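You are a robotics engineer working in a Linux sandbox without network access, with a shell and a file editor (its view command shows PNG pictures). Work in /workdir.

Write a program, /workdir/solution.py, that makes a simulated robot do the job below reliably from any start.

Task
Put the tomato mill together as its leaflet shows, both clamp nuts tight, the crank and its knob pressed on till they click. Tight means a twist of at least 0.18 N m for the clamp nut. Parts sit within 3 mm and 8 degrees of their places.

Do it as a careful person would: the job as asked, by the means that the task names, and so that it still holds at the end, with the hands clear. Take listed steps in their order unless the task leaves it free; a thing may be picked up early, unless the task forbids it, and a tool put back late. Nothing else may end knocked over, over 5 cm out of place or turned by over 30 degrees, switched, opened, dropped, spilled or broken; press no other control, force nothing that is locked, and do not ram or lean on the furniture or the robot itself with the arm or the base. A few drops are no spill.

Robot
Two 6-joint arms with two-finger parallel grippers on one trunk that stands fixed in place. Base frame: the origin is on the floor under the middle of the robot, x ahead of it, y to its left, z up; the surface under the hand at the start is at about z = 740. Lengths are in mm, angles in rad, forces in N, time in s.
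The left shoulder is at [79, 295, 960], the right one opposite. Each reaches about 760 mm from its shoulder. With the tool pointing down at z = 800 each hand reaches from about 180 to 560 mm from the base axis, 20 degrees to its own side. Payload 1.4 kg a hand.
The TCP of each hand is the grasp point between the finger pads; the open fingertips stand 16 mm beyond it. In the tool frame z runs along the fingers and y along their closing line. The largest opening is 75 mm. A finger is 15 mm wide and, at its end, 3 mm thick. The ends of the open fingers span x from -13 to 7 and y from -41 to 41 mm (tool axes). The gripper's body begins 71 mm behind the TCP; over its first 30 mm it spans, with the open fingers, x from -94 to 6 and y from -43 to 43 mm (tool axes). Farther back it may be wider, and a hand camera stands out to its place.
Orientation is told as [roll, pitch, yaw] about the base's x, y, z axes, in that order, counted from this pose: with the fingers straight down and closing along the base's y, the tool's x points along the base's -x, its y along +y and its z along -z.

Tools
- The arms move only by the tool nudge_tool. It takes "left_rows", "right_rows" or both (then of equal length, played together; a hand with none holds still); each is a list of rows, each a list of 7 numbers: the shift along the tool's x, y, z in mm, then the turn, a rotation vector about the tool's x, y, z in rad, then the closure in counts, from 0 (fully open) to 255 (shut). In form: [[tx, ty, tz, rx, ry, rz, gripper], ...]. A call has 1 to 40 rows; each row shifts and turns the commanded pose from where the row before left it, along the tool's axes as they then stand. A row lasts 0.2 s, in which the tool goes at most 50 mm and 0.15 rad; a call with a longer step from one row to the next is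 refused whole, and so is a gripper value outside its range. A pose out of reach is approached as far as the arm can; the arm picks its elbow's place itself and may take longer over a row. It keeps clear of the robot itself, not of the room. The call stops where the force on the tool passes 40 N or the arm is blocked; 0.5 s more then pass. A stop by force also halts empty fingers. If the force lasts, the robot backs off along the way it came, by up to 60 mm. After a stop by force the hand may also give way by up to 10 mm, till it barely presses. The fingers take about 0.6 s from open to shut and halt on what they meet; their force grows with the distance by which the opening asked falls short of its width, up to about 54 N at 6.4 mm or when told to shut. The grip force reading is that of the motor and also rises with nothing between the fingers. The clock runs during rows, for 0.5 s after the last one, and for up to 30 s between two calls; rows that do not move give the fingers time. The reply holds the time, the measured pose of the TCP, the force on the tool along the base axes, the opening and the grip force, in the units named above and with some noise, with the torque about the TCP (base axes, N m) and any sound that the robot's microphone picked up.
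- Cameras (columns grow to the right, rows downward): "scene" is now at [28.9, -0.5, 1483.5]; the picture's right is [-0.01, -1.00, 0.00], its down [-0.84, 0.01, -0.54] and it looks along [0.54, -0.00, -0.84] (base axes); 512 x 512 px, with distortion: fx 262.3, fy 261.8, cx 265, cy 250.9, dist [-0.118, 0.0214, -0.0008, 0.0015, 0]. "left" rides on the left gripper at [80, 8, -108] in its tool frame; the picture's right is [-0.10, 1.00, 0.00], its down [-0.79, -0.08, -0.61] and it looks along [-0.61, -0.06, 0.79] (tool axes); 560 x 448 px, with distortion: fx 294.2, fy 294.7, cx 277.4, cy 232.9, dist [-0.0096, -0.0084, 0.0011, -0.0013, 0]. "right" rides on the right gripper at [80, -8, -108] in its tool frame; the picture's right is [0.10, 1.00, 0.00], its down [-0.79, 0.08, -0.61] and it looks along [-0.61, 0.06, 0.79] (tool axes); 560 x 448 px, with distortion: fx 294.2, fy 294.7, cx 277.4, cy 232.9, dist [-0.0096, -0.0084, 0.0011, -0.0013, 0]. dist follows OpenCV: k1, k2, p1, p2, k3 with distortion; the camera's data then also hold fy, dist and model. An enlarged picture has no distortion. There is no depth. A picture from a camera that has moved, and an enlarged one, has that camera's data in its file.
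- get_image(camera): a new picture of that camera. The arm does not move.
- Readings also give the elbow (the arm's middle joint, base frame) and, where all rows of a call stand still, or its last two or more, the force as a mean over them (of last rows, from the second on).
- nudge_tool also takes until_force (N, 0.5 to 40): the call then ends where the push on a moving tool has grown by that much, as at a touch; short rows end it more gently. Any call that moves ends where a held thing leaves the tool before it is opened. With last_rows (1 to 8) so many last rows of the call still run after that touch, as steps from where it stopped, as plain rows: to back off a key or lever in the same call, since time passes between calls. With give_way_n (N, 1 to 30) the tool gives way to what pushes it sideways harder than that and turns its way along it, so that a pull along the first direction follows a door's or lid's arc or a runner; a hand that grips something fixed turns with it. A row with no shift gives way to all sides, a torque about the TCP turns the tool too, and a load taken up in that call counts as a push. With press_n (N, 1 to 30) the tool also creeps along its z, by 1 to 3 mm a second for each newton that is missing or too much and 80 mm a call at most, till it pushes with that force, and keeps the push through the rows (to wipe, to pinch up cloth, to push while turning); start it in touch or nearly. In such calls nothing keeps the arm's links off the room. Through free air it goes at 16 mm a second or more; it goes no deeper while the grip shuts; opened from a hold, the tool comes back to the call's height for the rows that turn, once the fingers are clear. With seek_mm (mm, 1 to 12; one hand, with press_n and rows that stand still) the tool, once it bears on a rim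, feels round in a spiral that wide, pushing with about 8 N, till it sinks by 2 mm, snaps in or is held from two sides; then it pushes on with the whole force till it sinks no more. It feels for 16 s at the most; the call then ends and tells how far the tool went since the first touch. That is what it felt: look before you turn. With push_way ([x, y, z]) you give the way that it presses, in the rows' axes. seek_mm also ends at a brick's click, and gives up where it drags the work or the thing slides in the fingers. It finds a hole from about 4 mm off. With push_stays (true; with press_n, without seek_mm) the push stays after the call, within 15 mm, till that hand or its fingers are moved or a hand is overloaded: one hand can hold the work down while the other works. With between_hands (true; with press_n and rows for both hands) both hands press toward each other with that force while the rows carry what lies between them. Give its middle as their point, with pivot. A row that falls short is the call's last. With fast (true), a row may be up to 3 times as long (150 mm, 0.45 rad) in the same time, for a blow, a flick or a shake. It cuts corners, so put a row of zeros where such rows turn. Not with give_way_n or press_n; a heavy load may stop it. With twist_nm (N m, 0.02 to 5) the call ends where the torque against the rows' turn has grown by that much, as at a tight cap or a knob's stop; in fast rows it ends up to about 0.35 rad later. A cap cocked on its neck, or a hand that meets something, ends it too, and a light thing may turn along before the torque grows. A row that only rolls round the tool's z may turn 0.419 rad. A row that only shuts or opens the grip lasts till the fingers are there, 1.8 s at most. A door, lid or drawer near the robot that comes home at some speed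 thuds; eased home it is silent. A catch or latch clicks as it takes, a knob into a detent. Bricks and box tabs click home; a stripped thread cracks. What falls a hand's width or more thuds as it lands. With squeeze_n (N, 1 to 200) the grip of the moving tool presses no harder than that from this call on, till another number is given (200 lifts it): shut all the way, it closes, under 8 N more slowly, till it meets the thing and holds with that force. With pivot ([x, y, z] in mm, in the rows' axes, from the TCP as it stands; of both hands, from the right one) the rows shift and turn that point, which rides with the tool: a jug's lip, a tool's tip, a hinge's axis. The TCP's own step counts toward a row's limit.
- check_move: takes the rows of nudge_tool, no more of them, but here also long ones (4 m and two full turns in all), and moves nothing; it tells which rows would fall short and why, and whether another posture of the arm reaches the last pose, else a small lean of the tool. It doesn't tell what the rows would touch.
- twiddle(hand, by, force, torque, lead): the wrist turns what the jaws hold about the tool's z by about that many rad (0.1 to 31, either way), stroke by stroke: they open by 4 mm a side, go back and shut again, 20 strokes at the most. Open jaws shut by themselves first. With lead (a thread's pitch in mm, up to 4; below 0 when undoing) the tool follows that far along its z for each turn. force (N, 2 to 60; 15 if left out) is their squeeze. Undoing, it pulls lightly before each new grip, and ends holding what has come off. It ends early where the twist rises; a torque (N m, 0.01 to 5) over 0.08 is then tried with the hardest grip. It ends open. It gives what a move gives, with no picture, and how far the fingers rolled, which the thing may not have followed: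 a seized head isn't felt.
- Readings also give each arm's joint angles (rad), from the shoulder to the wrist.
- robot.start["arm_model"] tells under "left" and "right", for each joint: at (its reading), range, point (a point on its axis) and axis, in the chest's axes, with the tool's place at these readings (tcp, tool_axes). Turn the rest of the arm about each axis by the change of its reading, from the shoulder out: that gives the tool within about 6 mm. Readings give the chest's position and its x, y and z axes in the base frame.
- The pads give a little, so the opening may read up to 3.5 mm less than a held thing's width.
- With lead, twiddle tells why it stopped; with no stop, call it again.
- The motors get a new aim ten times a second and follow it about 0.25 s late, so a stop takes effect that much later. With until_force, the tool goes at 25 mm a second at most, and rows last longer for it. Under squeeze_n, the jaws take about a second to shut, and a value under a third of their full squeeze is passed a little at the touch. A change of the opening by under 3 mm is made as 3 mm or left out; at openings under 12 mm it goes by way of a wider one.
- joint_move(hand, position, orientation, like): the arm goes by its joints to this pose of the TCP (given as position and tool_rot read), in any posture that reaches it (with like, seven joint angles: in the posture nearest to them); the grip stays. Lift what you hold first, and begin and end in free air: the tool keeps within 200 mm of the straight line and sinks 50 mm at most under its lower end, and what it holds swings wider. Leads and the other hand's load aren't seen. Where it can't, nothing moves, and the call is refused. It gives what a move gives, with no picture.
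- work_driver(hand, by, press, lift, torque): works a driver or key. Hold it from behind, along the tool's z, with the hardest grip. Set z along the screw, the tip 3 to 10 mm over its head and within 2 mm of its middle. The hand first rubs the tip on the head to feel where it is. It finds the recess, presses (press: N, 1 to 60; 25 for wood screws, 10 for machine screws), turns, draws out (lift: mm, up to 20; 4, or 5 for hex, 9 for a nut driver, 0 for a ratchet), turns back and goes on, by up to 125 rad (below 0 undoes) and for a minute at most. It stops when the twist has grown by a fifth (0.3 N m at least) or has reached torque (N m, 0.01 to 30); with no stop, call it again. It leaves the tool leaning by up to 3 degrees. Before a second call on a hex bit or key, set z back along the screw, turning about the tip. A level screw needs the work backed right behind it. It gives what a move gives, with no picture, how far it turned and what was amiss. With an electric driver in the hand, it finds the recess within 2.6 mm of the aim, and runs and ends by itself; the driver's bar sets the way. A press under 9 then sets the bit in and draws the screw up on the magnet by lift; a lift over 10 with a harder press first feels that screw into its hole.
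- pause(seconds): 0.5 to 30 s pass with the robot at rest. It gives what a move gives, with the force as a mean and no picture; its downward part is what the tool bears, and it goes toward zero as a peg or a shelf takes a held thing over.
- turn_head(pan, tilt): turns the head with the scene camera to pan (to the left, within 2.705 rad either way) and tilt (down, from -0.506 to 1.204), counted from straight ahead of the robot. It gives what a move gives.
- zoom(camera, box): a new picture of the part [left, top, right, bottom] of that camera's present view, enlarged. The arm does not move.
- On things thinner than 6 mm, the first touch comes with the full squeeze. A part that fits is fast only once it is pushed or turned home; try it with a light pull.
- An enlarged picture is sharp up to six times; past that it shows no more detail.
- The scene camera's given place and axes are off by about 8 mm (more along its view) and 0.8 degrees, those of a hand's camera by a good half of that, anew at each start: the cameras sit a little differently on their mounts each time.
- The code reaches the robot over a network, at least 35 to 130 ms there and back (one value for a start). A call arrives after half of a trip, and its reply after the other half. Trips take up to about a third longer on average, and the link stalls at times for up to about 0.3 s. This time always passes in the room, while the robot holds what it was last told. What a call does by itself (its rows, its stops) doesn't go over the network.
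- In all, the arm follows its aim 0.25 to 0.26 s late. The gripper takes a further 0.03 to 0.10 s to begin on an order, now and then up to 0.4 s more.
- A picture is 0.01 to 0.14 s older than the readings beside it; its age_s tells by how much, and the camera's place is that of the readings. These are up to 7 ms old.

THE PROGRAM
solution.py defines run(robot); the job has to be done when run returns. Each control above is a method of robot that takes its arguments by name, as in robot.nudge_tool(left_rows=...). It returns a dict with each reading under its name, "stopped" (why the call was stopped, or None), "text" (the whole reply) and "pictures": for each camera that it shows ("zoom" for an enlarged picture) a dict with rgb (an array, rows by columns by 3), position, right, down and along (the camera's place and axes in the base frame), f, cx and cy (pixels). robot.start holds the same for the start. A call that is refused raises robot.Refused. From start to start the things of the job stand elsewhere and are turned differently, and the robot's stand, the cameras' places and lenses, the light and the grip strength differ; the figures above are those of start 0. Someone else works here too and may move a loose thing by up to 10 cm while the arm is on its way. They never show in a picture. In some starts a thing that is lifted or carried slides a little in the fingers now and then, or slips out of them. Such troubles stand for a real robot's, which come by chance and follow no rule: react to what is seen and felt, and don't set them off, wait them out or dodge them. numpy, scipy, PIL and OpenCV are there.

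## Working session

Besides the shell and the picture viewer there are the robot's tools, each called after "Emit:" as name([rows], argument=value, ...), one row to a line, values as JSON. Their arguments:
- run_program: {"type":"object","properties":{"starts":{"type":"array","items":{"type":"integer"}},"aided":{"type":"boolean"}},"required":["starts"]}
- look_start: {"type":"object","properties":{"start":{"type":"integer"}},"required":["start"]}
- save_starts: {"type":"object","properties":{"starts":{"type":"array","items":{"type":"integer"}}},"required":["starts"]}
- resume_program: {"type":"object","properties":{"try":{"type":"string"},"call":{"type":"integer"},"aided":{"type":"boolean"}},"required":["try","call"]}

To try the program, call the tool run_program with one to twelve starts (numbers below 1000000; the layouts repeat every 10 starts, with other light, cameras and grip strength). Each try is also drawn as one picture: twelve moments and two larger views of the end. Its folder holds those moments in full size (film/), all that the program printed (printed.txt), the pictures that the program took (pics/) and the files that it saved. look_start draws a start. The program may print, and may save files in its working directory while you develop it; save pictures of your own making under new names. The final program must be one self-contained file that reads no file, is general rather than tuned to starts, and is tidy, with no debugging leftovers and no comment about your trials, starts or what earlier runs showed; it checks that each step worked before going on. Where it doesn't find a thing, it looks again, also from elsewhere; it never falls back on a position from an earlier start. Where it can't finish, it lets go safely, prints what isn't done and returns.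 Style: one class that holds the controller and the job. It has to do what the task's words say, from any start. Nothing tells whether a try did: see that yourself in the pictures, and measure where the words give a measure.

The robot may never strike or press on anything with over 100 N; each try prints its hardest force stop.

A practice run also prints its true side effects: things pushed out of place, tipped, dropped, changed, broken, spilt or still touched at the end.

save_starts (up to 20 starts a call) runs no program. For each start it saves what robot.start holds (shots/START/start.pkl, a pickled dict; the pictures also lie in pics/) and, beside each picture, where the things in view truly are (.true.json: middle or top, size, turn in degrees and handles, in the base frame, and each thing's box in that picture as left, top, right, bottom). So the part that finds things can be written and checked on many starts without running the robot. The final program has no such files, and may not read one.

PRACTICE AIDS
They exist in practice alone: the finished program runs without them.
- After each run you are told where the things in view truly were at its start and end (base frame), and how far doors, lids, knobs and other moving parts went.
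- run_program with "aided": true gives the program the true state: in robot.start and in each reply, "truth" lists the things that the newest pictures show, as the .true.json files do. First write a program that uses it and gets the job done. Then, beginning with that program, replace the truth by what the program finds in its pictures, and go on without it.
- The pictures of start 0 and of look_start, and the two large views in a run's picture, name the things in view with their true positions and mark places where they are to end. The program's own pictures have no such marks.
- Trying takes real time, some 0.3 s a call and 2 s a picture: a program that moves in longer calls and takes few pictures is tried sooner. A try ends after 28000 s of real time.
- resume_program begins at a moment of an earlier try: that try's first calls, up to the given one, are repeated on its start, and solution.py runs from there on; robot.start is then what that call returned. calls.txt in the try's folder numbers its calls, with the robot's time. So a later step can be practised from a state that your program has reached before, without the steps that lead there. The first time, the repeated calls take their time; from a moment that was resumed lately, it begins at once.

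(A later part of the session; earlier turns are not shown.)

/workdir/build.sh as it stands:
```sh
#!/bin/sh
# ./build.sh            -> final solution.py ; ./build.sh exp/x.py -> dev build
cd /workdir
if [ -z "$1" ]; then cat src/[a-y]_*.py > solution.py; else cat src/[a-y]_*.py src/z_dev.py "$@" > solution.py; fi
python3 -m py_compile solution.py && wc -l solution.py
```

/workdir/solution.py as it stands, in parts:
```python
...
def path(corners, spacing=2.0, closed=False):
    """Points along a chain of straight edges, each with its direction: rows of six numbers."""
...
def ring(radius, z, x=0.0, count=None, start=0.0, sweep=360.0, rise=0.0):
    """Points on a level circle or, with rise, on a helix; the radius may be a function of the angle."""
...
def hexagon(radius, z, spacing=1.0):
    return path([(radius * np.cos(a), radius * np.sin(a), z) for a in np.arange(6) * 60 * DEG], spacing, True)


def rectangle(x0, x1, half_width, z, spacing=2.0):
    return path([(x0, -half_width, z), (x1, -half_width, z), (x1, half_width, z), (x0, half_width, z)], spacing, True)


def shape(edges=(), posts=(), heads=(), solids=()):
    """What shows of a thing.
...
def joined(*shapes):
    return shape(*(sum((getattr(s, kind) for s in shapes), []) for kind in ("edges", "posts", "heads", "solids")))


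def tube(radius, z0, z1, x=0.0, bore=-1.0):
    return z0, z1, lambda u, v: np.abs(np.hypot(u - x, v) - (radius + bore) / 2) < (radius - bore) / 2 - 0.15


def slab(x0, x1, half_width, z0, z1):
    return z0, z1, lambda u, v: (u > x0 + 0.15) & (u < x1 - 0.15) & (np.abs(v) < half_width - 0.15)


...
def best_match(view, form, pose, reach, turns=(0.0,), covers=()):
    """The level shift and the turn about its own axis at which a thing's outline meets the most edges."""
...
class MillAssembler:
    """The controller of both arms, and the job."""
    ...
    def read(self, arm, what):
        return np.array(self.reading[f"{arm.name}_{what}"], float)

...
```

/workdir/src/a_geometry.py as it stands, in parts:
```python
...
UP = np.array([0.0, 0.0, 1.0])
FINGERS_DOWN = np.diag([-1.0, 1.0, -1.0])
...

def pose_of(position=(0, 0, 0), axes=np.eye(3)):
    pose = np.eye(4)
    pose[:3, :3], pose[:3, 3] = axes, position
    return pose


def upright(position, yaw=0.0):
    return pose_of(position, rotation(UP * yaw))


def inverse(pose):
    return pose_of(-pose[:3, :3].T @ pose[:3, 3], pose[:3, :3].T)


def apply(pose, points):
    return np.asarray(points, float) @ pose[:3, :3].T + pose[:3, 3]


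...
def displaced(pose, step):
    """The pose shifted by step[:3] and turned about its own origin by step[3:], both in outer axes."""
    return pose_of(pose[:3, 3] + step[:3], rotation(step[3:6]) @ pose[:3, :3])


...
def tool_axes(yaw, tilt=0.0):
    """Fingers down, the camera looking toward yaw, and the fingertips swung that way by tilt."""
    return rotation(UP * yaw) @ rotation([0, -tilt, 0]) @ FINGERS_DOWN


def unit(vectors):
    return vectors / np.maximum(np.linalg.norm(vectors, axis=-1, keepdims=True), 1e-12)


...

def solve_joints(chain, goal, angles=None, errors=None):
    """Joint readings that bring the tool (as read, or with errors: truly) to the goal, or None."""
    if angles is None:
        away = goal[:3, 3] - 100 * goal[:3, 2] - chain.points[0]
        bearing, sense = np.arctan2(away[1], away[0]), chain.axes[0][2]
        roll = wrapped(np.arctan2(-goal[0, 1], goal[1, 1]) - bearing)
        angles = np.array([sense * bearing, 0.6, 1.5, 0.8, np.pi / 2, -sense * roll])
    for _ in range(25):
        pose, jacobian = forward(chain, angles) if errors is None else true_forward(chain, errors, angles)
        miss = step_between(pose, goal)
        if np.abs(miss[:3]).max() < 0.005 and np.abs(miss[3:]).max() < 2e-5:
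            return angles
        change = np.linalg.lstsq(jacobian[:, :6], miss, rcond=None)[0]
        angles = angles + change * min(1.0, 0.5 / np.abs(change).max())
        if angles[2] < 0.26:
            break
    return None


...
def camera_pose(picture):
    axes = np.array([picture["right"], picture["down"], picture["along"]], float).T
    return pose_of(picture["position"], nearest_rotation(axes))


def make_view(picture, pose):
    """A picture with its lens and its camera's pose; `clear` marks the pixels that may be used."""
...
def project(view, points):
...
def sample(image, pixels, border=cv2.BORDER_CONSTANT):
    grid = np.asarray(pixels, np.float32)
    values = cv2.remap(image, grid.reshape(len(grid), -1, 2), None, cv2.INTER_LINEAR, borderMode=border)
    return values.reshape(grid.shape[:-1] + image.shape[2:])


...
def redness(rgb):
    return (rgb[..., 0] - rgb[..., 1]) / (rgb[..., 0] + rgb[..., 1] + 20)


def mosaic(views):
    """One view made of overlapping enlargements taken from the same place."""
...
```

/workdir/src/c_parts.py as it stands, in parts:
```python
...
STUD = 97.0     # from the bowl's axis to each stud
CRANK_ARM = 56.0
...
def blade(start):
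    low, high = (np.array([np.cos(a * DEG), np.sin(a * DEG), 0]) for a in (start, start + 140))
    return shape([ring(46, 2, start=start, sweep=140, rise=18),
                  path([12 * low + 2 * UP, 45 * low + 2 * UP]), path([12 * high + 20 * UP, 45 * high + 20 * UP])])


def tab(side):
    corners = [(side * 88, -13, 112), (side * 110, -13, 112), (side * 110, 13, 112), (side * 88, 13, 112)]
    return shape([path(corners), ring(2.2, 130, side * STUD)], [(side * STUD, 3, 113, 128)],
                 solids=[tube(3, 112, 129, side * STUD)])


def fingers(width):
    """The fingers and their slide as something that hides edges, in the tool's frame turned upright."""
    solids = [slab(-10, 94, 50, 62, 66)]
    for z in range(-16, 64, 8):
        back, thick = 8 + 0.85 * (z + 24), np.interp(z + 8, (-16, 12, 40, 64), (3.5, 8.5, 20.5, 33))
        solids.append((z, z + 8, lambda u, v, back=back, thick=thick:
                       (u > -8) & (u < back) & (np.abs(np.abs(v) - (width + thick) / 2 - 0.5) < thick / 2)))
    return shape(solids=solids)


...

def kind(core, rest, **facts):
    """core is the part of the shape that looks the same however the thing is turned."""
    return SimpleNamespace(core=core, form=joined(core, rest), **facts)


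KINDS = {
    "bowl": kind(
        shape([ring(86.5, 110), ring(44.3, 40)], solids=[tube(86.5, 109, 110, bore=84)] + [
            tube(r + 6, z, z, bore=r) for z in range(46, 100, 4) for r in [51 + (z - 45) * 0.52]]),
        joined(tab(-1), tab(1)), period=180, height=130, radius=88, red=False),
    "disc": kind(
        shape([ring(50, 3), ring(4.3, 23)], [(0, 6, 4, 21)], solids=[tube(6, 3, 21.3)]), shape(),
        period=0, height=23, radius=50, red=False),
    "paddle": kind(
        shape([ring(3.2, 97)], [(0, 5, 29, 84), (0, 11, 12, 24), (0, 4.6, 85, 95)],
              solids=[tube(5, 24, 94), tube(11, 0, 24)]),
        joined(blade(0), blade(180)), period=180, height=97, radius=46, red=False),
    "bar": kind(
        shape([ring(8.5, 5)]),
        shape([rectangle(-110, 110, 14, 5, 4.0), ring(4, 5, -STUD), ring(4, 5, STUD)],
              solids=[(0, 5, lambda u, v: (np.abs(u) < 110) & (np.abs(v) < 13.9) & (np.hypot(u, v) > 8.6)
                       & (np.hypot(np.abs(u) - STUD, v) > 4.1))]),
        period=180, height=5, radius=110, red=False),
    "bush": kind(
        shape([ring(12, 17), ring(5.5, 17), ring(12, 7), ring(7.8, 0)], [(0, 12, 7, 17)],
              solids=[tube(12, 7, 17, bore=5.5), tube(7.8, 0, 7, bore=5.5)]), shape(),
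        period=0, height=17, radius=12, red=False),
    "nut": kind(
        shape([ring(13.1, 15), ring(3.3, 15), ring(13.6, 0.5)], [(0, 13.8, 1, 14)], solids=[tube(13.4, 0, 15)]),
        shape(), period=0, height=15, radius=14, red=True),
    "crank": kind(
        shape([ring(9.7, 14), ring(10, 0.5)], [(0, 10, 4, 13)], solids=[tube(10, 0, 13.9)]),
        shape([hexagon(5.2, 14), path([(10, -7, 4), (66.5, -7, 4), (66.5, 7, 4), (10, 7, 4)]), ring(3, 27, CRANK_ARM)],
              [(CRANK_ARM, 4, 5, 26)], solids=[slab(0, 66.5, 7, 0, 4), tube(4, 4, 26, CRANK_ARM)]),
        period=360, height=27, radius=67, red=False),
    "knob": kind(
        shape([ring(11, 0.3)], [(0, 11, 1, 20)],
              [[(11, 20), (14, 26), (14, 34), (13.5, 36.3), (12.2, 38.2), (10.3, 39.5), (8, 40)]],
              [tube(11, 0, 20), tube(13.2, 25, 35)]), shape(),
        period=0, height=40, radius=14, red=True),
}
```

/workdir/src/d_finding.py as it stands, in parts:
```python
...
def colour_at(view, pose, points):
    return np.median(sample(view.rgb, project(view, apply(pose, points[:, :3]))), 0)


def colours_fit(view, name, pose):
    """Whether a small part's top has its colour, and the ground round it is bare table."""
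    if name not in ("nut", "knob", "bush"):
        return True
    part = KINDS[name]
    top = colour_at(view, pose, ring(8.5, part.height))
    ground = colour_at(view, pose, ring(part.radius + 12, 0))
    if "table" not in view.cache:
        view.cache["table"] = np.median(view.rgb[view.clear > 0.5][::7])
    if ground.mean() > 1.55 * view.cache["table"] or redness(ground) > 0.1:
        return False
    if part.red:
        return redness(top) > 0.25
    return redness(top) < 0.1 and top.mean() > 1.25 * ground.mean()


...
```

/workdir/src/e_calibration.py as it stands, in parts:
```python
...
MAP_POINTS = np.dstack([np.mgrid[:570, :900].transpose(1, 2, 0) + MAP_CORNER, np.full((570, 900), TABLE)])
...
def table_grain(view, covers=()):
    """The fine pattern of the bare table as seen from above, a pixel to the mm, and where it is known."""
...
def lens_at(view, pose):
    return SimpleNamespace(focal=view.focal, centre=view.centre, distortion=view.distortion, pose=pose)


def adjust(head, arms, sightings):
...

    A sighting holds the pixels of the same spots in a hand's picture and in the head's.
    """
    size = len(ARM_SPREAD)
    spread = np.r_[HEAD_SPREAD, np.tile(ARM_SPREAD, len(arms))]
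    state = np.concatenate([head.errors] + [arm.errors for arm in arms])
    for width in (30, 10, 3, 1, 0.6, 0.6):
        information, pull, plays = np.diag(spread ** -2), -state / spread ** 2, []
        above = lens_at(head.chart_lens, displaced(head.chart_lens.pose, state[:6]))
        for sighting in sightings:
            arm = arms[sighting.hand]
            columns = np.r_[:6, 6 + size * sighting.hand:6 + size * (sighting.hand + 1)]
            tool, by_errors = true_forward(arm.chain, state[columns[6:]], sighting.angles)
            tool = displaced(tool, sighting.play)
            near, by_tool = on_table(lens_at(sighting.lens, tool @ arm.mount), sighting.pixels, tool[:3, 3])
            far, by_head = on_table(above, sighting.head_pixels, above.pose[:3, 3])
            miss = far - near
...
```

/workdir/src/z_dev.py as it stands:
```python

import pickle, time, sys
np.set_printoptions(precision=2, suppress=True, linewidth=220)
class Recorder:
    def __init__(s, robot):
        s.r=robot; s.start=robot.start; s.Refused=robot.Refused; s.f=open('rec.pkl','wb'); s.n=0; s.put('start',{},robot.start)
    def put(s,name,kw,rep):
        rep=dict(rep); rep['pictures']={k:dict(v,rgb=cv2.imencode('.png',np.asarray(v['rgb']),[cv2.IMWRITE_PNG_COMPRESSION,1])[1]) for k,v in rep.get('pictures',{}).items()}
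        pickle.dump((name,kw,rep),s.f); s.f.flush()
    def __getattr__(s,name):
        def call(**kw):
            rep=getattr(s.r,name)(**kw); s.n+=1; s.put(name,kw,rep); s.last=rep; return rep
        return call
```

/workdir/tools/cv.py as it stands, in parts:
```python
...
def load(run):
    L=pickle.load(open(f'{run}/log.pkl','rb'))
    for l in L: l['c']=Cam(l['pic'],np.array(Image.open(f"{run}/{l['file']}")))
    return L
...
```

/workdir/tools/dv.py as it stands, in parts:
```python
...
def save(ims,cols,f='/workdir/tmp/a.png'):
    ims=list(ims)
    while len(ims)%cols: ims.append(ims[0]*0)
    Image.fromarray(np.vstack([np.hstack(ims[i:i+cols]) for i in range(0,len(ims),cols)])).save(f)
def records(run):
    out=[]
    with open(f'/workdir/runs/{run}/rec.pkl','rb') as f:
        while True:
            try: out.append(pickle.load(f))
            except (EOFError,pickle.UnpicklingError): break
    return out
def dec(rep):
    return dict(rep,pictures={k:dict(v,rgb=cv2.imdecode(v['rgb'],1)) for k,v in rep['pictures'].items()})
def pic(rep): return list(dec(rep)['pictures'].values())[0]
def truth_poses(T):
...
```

```bash
cd /workdir
python3 - <<'E'
s=open('src/a_geometry.py').read()
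a=s.index("def solve_joints"); b=s.index("    for _ in range(25):")
s=s[:a]+'''def rough_joints(chain, tools):
    """Joint angles for a stack of tool poses, in closed form; the elbow is left straight where out of reach."""
    base, shoulder, elbow, wrist, knuckle, roll = chain.points
    crossing = roll + chain.axes[5] * ((knuckle - roll) @ chain.axes[5])
    upper, fore, drop = (np.linalg.norm(v) for v in (elbow - shoulder, wrist - elbow, crossing - wrist))
    straight = chain.angles[2] - np.arccos(unit(elbow - shoulder) @ unit(wrist - elbow))
    away = (tools @ np.r_[apply(inverse(chain.tool), crossing), 1])[..., :3] - base
    out, along, sense = unit(away * (1, 1, 0)), tools[..., :3, 2], np.sign(chain.axes[0][2])
    pitch = np.arctan2((along * out).sum(-1), -along[..., 2])
    ahead = out * np.cos(pitch)[..., None] + UP * np.sin(pitch)[..., None]
    far = (away * out).sum(-1) - np.linalg.norm((shoulder - base)[:2]) - drop * np.sin(pitch)
    high = away[..., 2] + base[2] - shoulder[2] + drop * np.cos(pitch)
    bend = np.arccos(np.clip((far ** 2 + high ** 2 - upper ** 2 - fore ** 2) / (2 * upper * fore), -1, 1))
    lift = np.arctan2(far, high) - np.arctan2(fore * np.sin(bend), upper + fore * np.cos(bend))
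    return np.stack([
        sense * np.arctan2(out[..., 1], out[..., 0]), lift, bend + straight, np.pi - pitch - lift - bend - straight,
        np.pi / 2 - sense * np.arcsin(np.clip((along * np.cross(UP, out)).sum(-1), -1, 1)),
        -sense * np.arctan2(-(ahead * tools[..., :3, 1]).sum(-1), -(ahead * tools[..., :3, 0]).sum(-1))], -1)


def solve_joints(chain, goal, angles=None, errors=None):
    """Joint readings that bring the tool (as read, or with errors: truly) to the goal, or None."""
    if angles is None:
        angles = np.maximum(rough_joints(chain, goal), [-np.pi, -np.pi, 0.6, -np.pi, -np.pi, -np.pi])
'''+s[b:]
s=s.replace('''def pose_of(position=(0, 0, 0), axes=np.eye(3)):''','''def pose_of(position=(0, 0, 0), axes=np.eye(3)):''')
open('src/a_geometry.py','w').write(s)

s=open('src/c_parts.py').read()
a=s.index("def kind(core")
s=s[:a]+'''def kind(core, rest, **facts):
    """core is that part of the shape which looks the same however the thing is turned.

    period: the turn in degrees after which it looks the same again.  bulk: upright cylinders (x, y, radius, top)
    that enclose it.  width, grip: its width in the fingers, and the height of their tips above its foot.
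    tilt: how far the tool may lean while fitting it.  seat: the height of its foot in the finished mill.
    entry: how far above its seat it first meets what takes it.
    """
    facts["bulk"] = np.array(facts["bulk"], float)
    return SimpleNamespace(core=core, form=joined(core, rest), height=facts["bulk"][:, 3].max(), **facts)


KINDS = {
    "bowl": kind(
        shape([ring(86.5, 110), ring(44.3, 40)], solids=[tube(86.5, 109, 110, bore=84)] + [
            tube(r + 6, z, z, bore=r) for z in range(46, 100, 4) for r in [51 + (z - 45) * 0.52]]),
        joined(tab(-1), tab(1)),
        period=180, width=26, grip=104, tilt=40,
        bulk=[(x, y, 10, top) for r, top in ((79, 110), (66, 85)) for x, y in ring(r, 0, count=30)[:, :2]]
        + [(x, 0, radius, top) for x in (-STUD, STUD) for radius, top in ((18, 112), (4, 130))]
        + [(0, y, 13, 112) for y in range(100, 181, 16)]),
    "disc": kind(
        shape([ring(50, 3), ring(4.3, 23)], [(0, 6, 4, 21)], solids=[tube(6, 3, 21.3), tube(50, 0, 2.8)]), shape(),
        period=0, width=12, grip=9, tilt=20, seat=40, entry=8, bulk=[(0, 0, 50, 3), (0, 0, 6, 23)]),
    "paddle": kind(
        shape([ring(3.2, 97)], [(0, 5, 29, 84), (0, 11, 12, 24), (0, 4.6, 85, 95)],
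              solids=[tube(5, 24, 94), tube(11, 0, 24)]),
        joined(blade(0), blade(180)),
        period=180, width=10, grip=64, tilt=45, seat=43, entry=20, bulk=[(0, 0, 46, 22), (0, 0, 6, 97)]),
    "bar": kind(
        shape([ring(8.5, 5)]),
        shape([rectangle(-110, 110, 14, 5, 4.0), ring(4, 5, -STUD), ring(4, 5, STUD)],
              solids=[(0, 5, lambda u, v: (np.abs(u) < 110) & (np.abs(v) < 13.9) & (np.hypot(u, v) > 8.6)
                       & (np.hypot(np.abs(u) - STUD, v) > 4.1))]),
        period=180, width=28, grip=-5, tilt=45, seat=112, entry=28,
        bulk=[(x, 0, 17, 5) for x in range(-96, 97, 16)]),
    "bush": kind(
        shape([ring(12, 17), ring(5.5, 17), ring(12, 7), ring(7.8, 0)], [(0, 12, 7, 17)],
              solids=[tube(12, 7, 17, bore=5.5), tube(7.8, 0, 7, bore=5.5)]), shape(),
        period=0, width=24, grip=8.5, tilt=20, seat=110, entry=30, bulk=[(0, 0, 12, 17)]),
    "nut": kind(
        shape([ring(13.1, 15), ring(3.3, 15), ring(13.6, 0.5)], [(0, 13.8, 1, 14)], solids=[tube(13.4, 0, 15)]),
        shape(), period=0, width=27.5, grip=3, tilt=0, seat=117, entry=13, bulk=[(0, 0, 14, 15)]),
    "crank": kind(
        shape([ring(9.7, 14), ring(10, 0.5)], [(0, 10, 4, 13)], solids=[tube(10, 0, 13.9)]),
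        shape([hexagon(5.2, 14), path([(10, -7, 4), (66.5, -7, 4), (66.5, 7, 4), (10, 7, 4)]), ring(3, 27, CRANK_ARM)],
              [(CRANK_ARM, 4, 5, 26)], solids=[slab(0, 66.5, 7, 0, 4), tube(4, 4, 26, CRANK_ARM)]),
        period=360, width=20, grip=5.5, tilt=15, seat=127, entry=13,
        bulk=[(0, 0, 10, 14), (CRANK_ARM, 0, 4, 27)] + [(x, 0, 9, 4) for x in range(16, 61, 11)]),
    "knob": kind(
        shape([ring(11, 0.3)], [(0, 11, 1, 20)],
              [[(11, 20), (14, 26), (14, 34), (13.5, 36.3), (12.2, 38.2), (10.3, 39.5), (8, 40)]],
              [tube(11, 0, 20), tube(13.2, 25, 35)]), shape(),
        period=0, width=28, grip=19, tilt=15, seat=131, entry=23, bulk=[(0, 0, 14, 40)]),
}
'''
s=s.replace('''def fingers(width):
    """The fingers and their slide as something that hides edges, in the tool's frame turned upright."""''','''def fingers(width, tool):
    """The fingers and their slide as a cover: something that hides edges."""''').replace("    return shape(solids=solids)\n","    return shape(solids=solids), tool @ pose_of(axes=FINGERS_DOWN)\n")
open('src/c_parts.py','w').write(s)
s=open('src/d_finding.py').read()
s=s.replace("ring(part.radius + 12, 0)","ring(26, 0)").replace("    if part.red:\n","    if name != \"bush\":\n")
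s=s.replace('''    if ground.mean() > 1.55 * view.cache["table"] or redness(ground) > 0.1:''','''    if ground.mean() > 1.75 * view.cache["table"] or redness(ground) > 0.1:''')
open('src/d_finding.py','w').write(s)
s=open('src/e_calibration.py').read()
s=s.replace("lens_at(head.chart_lens, displaced(head.chart_lens.pose, state[:6]))","lens_at(head.first_view, displaced(head.given, state[:6]))")
open('src/e_calibration.py','w').write(s)
E
cat > tmp/s2.py <<'E'
import sys; sys.path.insert(0,'tools')
from dv import *
ims=[]
for s in (20,21,22,23,24,25,27,29):
    R=records(f'009_start{s}')
    TT=[r for n,k,r in R if n=='get_image'][0]['truth']; T=truth_poses(TT)
    V=mosaic([make_view(p,camera_pose(p)) for p in [pic(r) for n,k,r in R if n=='zoom']])
    V.pose=displaced(V.pose,pickle.load(open(f'tmp/cal{s}.pkl','rb'))[0].errors)
    o='%d table %d'%(s,np.median(V.rgb[V.clear>.5]))
    for n,p in T+[('nut',upright([*t['centre'][:2],740])) for t in TT if 'sausage' in t['name']][:1]:
        if n in('nut','knob','bush'):
            q,sc=best_match(V,KINDS[n].form,p,25); top=colour_at(V,q,ring(8.5,KINDS[n].height)); g=colour_at(V,q,ring(26,0)); h=colour_at(V,q,ring(1,KINDS[n].height))
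            o+=' | %s %.2f r%.2f t%d h%d g%d'%(n,sc,redness(top),top[0],h[0],g.mean())
    print(o)
    if s in(20,24,23): ims+=[np.clip(sample(V.rgb,project(V,MAP_POINTS)),0,255).astype(np.uint8)[::-1,::-1],np.dstack([(table_grain(V)[0]*4000+128*table_grain(V)[1]).astype(np.uint8)]*3)[::-1,::-1]]
    if s==20:
        m=MillAssembler(SimpleNamespace(start=dec(R[0][2])))
        for a in m.arms:
            G=pose_of([430,a.side*90,880],tool_axes(.3,.4)); print(rough_joints(a.chain,G[None])[0],solve_joints(a.chain,G))
save([cv2.resize(i,None,fx=.7,fy=.7,interpolation=cv2.INTER_AREA) for i in ims],2)
E
python3 tmp/s2.py
```

```text
20 table 129 | bush 0.95 r0.01 t241 h97 g129 | nut 0.81 r0.27 t222 h49 g148 | nut 0.79 r0.20 t222 h36 g141 | knob 0.88 r0.33 t225 h225 g139 | nut 0.58 r0.20 t233 h233 g226
[0.56 0.5  1.59 0.78 1.87 0.82] [0.56 0.5  1.59 0.78 1.87 0.82]
[0.53 0.45 1.68 0.62 1.66 0.21] [0.53 0.45 1.68 0.62 1.66 0.21]
21 table 96 | bush 0.98 r0.01 t207 h62 g100 | nut 0.85 r0.49 t171 h48 g104 | nut 0.84 r0.40 t175 h37 g106 | knob 0.77 r0.37 t175 h176 g98 | nut 0.57 r0.26 t189 h200 g182
22 table 98 | bush 1.01 r0.02 t230 h80 g106 | nut 0.88 r0.40 t180 h46 g102 | nut 0.86 r0.45 t189 h43 g114 | knob 0.85 r0.41 t195 h195 g113 | nut 0.58 r0.28 t206 h199 g190
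23 table 113 | bush 0.97 r0.02 t235 h76 g121 | nut 0.87 r0.41 t191 h43 g116 | nut 0.85 r0.42 t203 h38 g129 | knob 0.89 r0.40 t205 h206 g120 | nut 0.59 r0.27 t218 h217 g205
24 table 96 | bush 0.97 r-0.00 t209 h54 g105 | nut 0.84 r0.25 t172 h23 g102 | nut 0.83 r0.33 t163 h28 g99 | knob 0.86 r0.42 t173 h175 g100 | nut 0.58 r0.23 t188 h193 g183
25 table 102 | bush 0.87 r0.01 t219 h50 g117 | nut 0.86 r0.39 t171 h30 g105 | nut 0.88 r0.44 t191 h33 g125 | knob 0.90 r0.40 t190 h191 g113 | nut 0.58 r0.26 t204 h203 g198
27 table 114 | bush 0.96 r-0.01 t229 h68 g123 | nut 0.86 r0.47 t197 h51 g126 | nut 0.88 r0.45 t197 h45 g123 | knob 0.90 r0.37 t194 h193 g112 | nut 0.57 r0.25 t205 h204 g199
29 table 100 | bush 0.93 r0.02 t221 h61 g112 | nut 0.85 r0.49 t185 h51 g112 | nut 0.83 r0.32 t182 h29 g110 | knob 0.91 r0.52 t162 h163 g77 | nut 0.56 r0.27 t198 h199 g188
```

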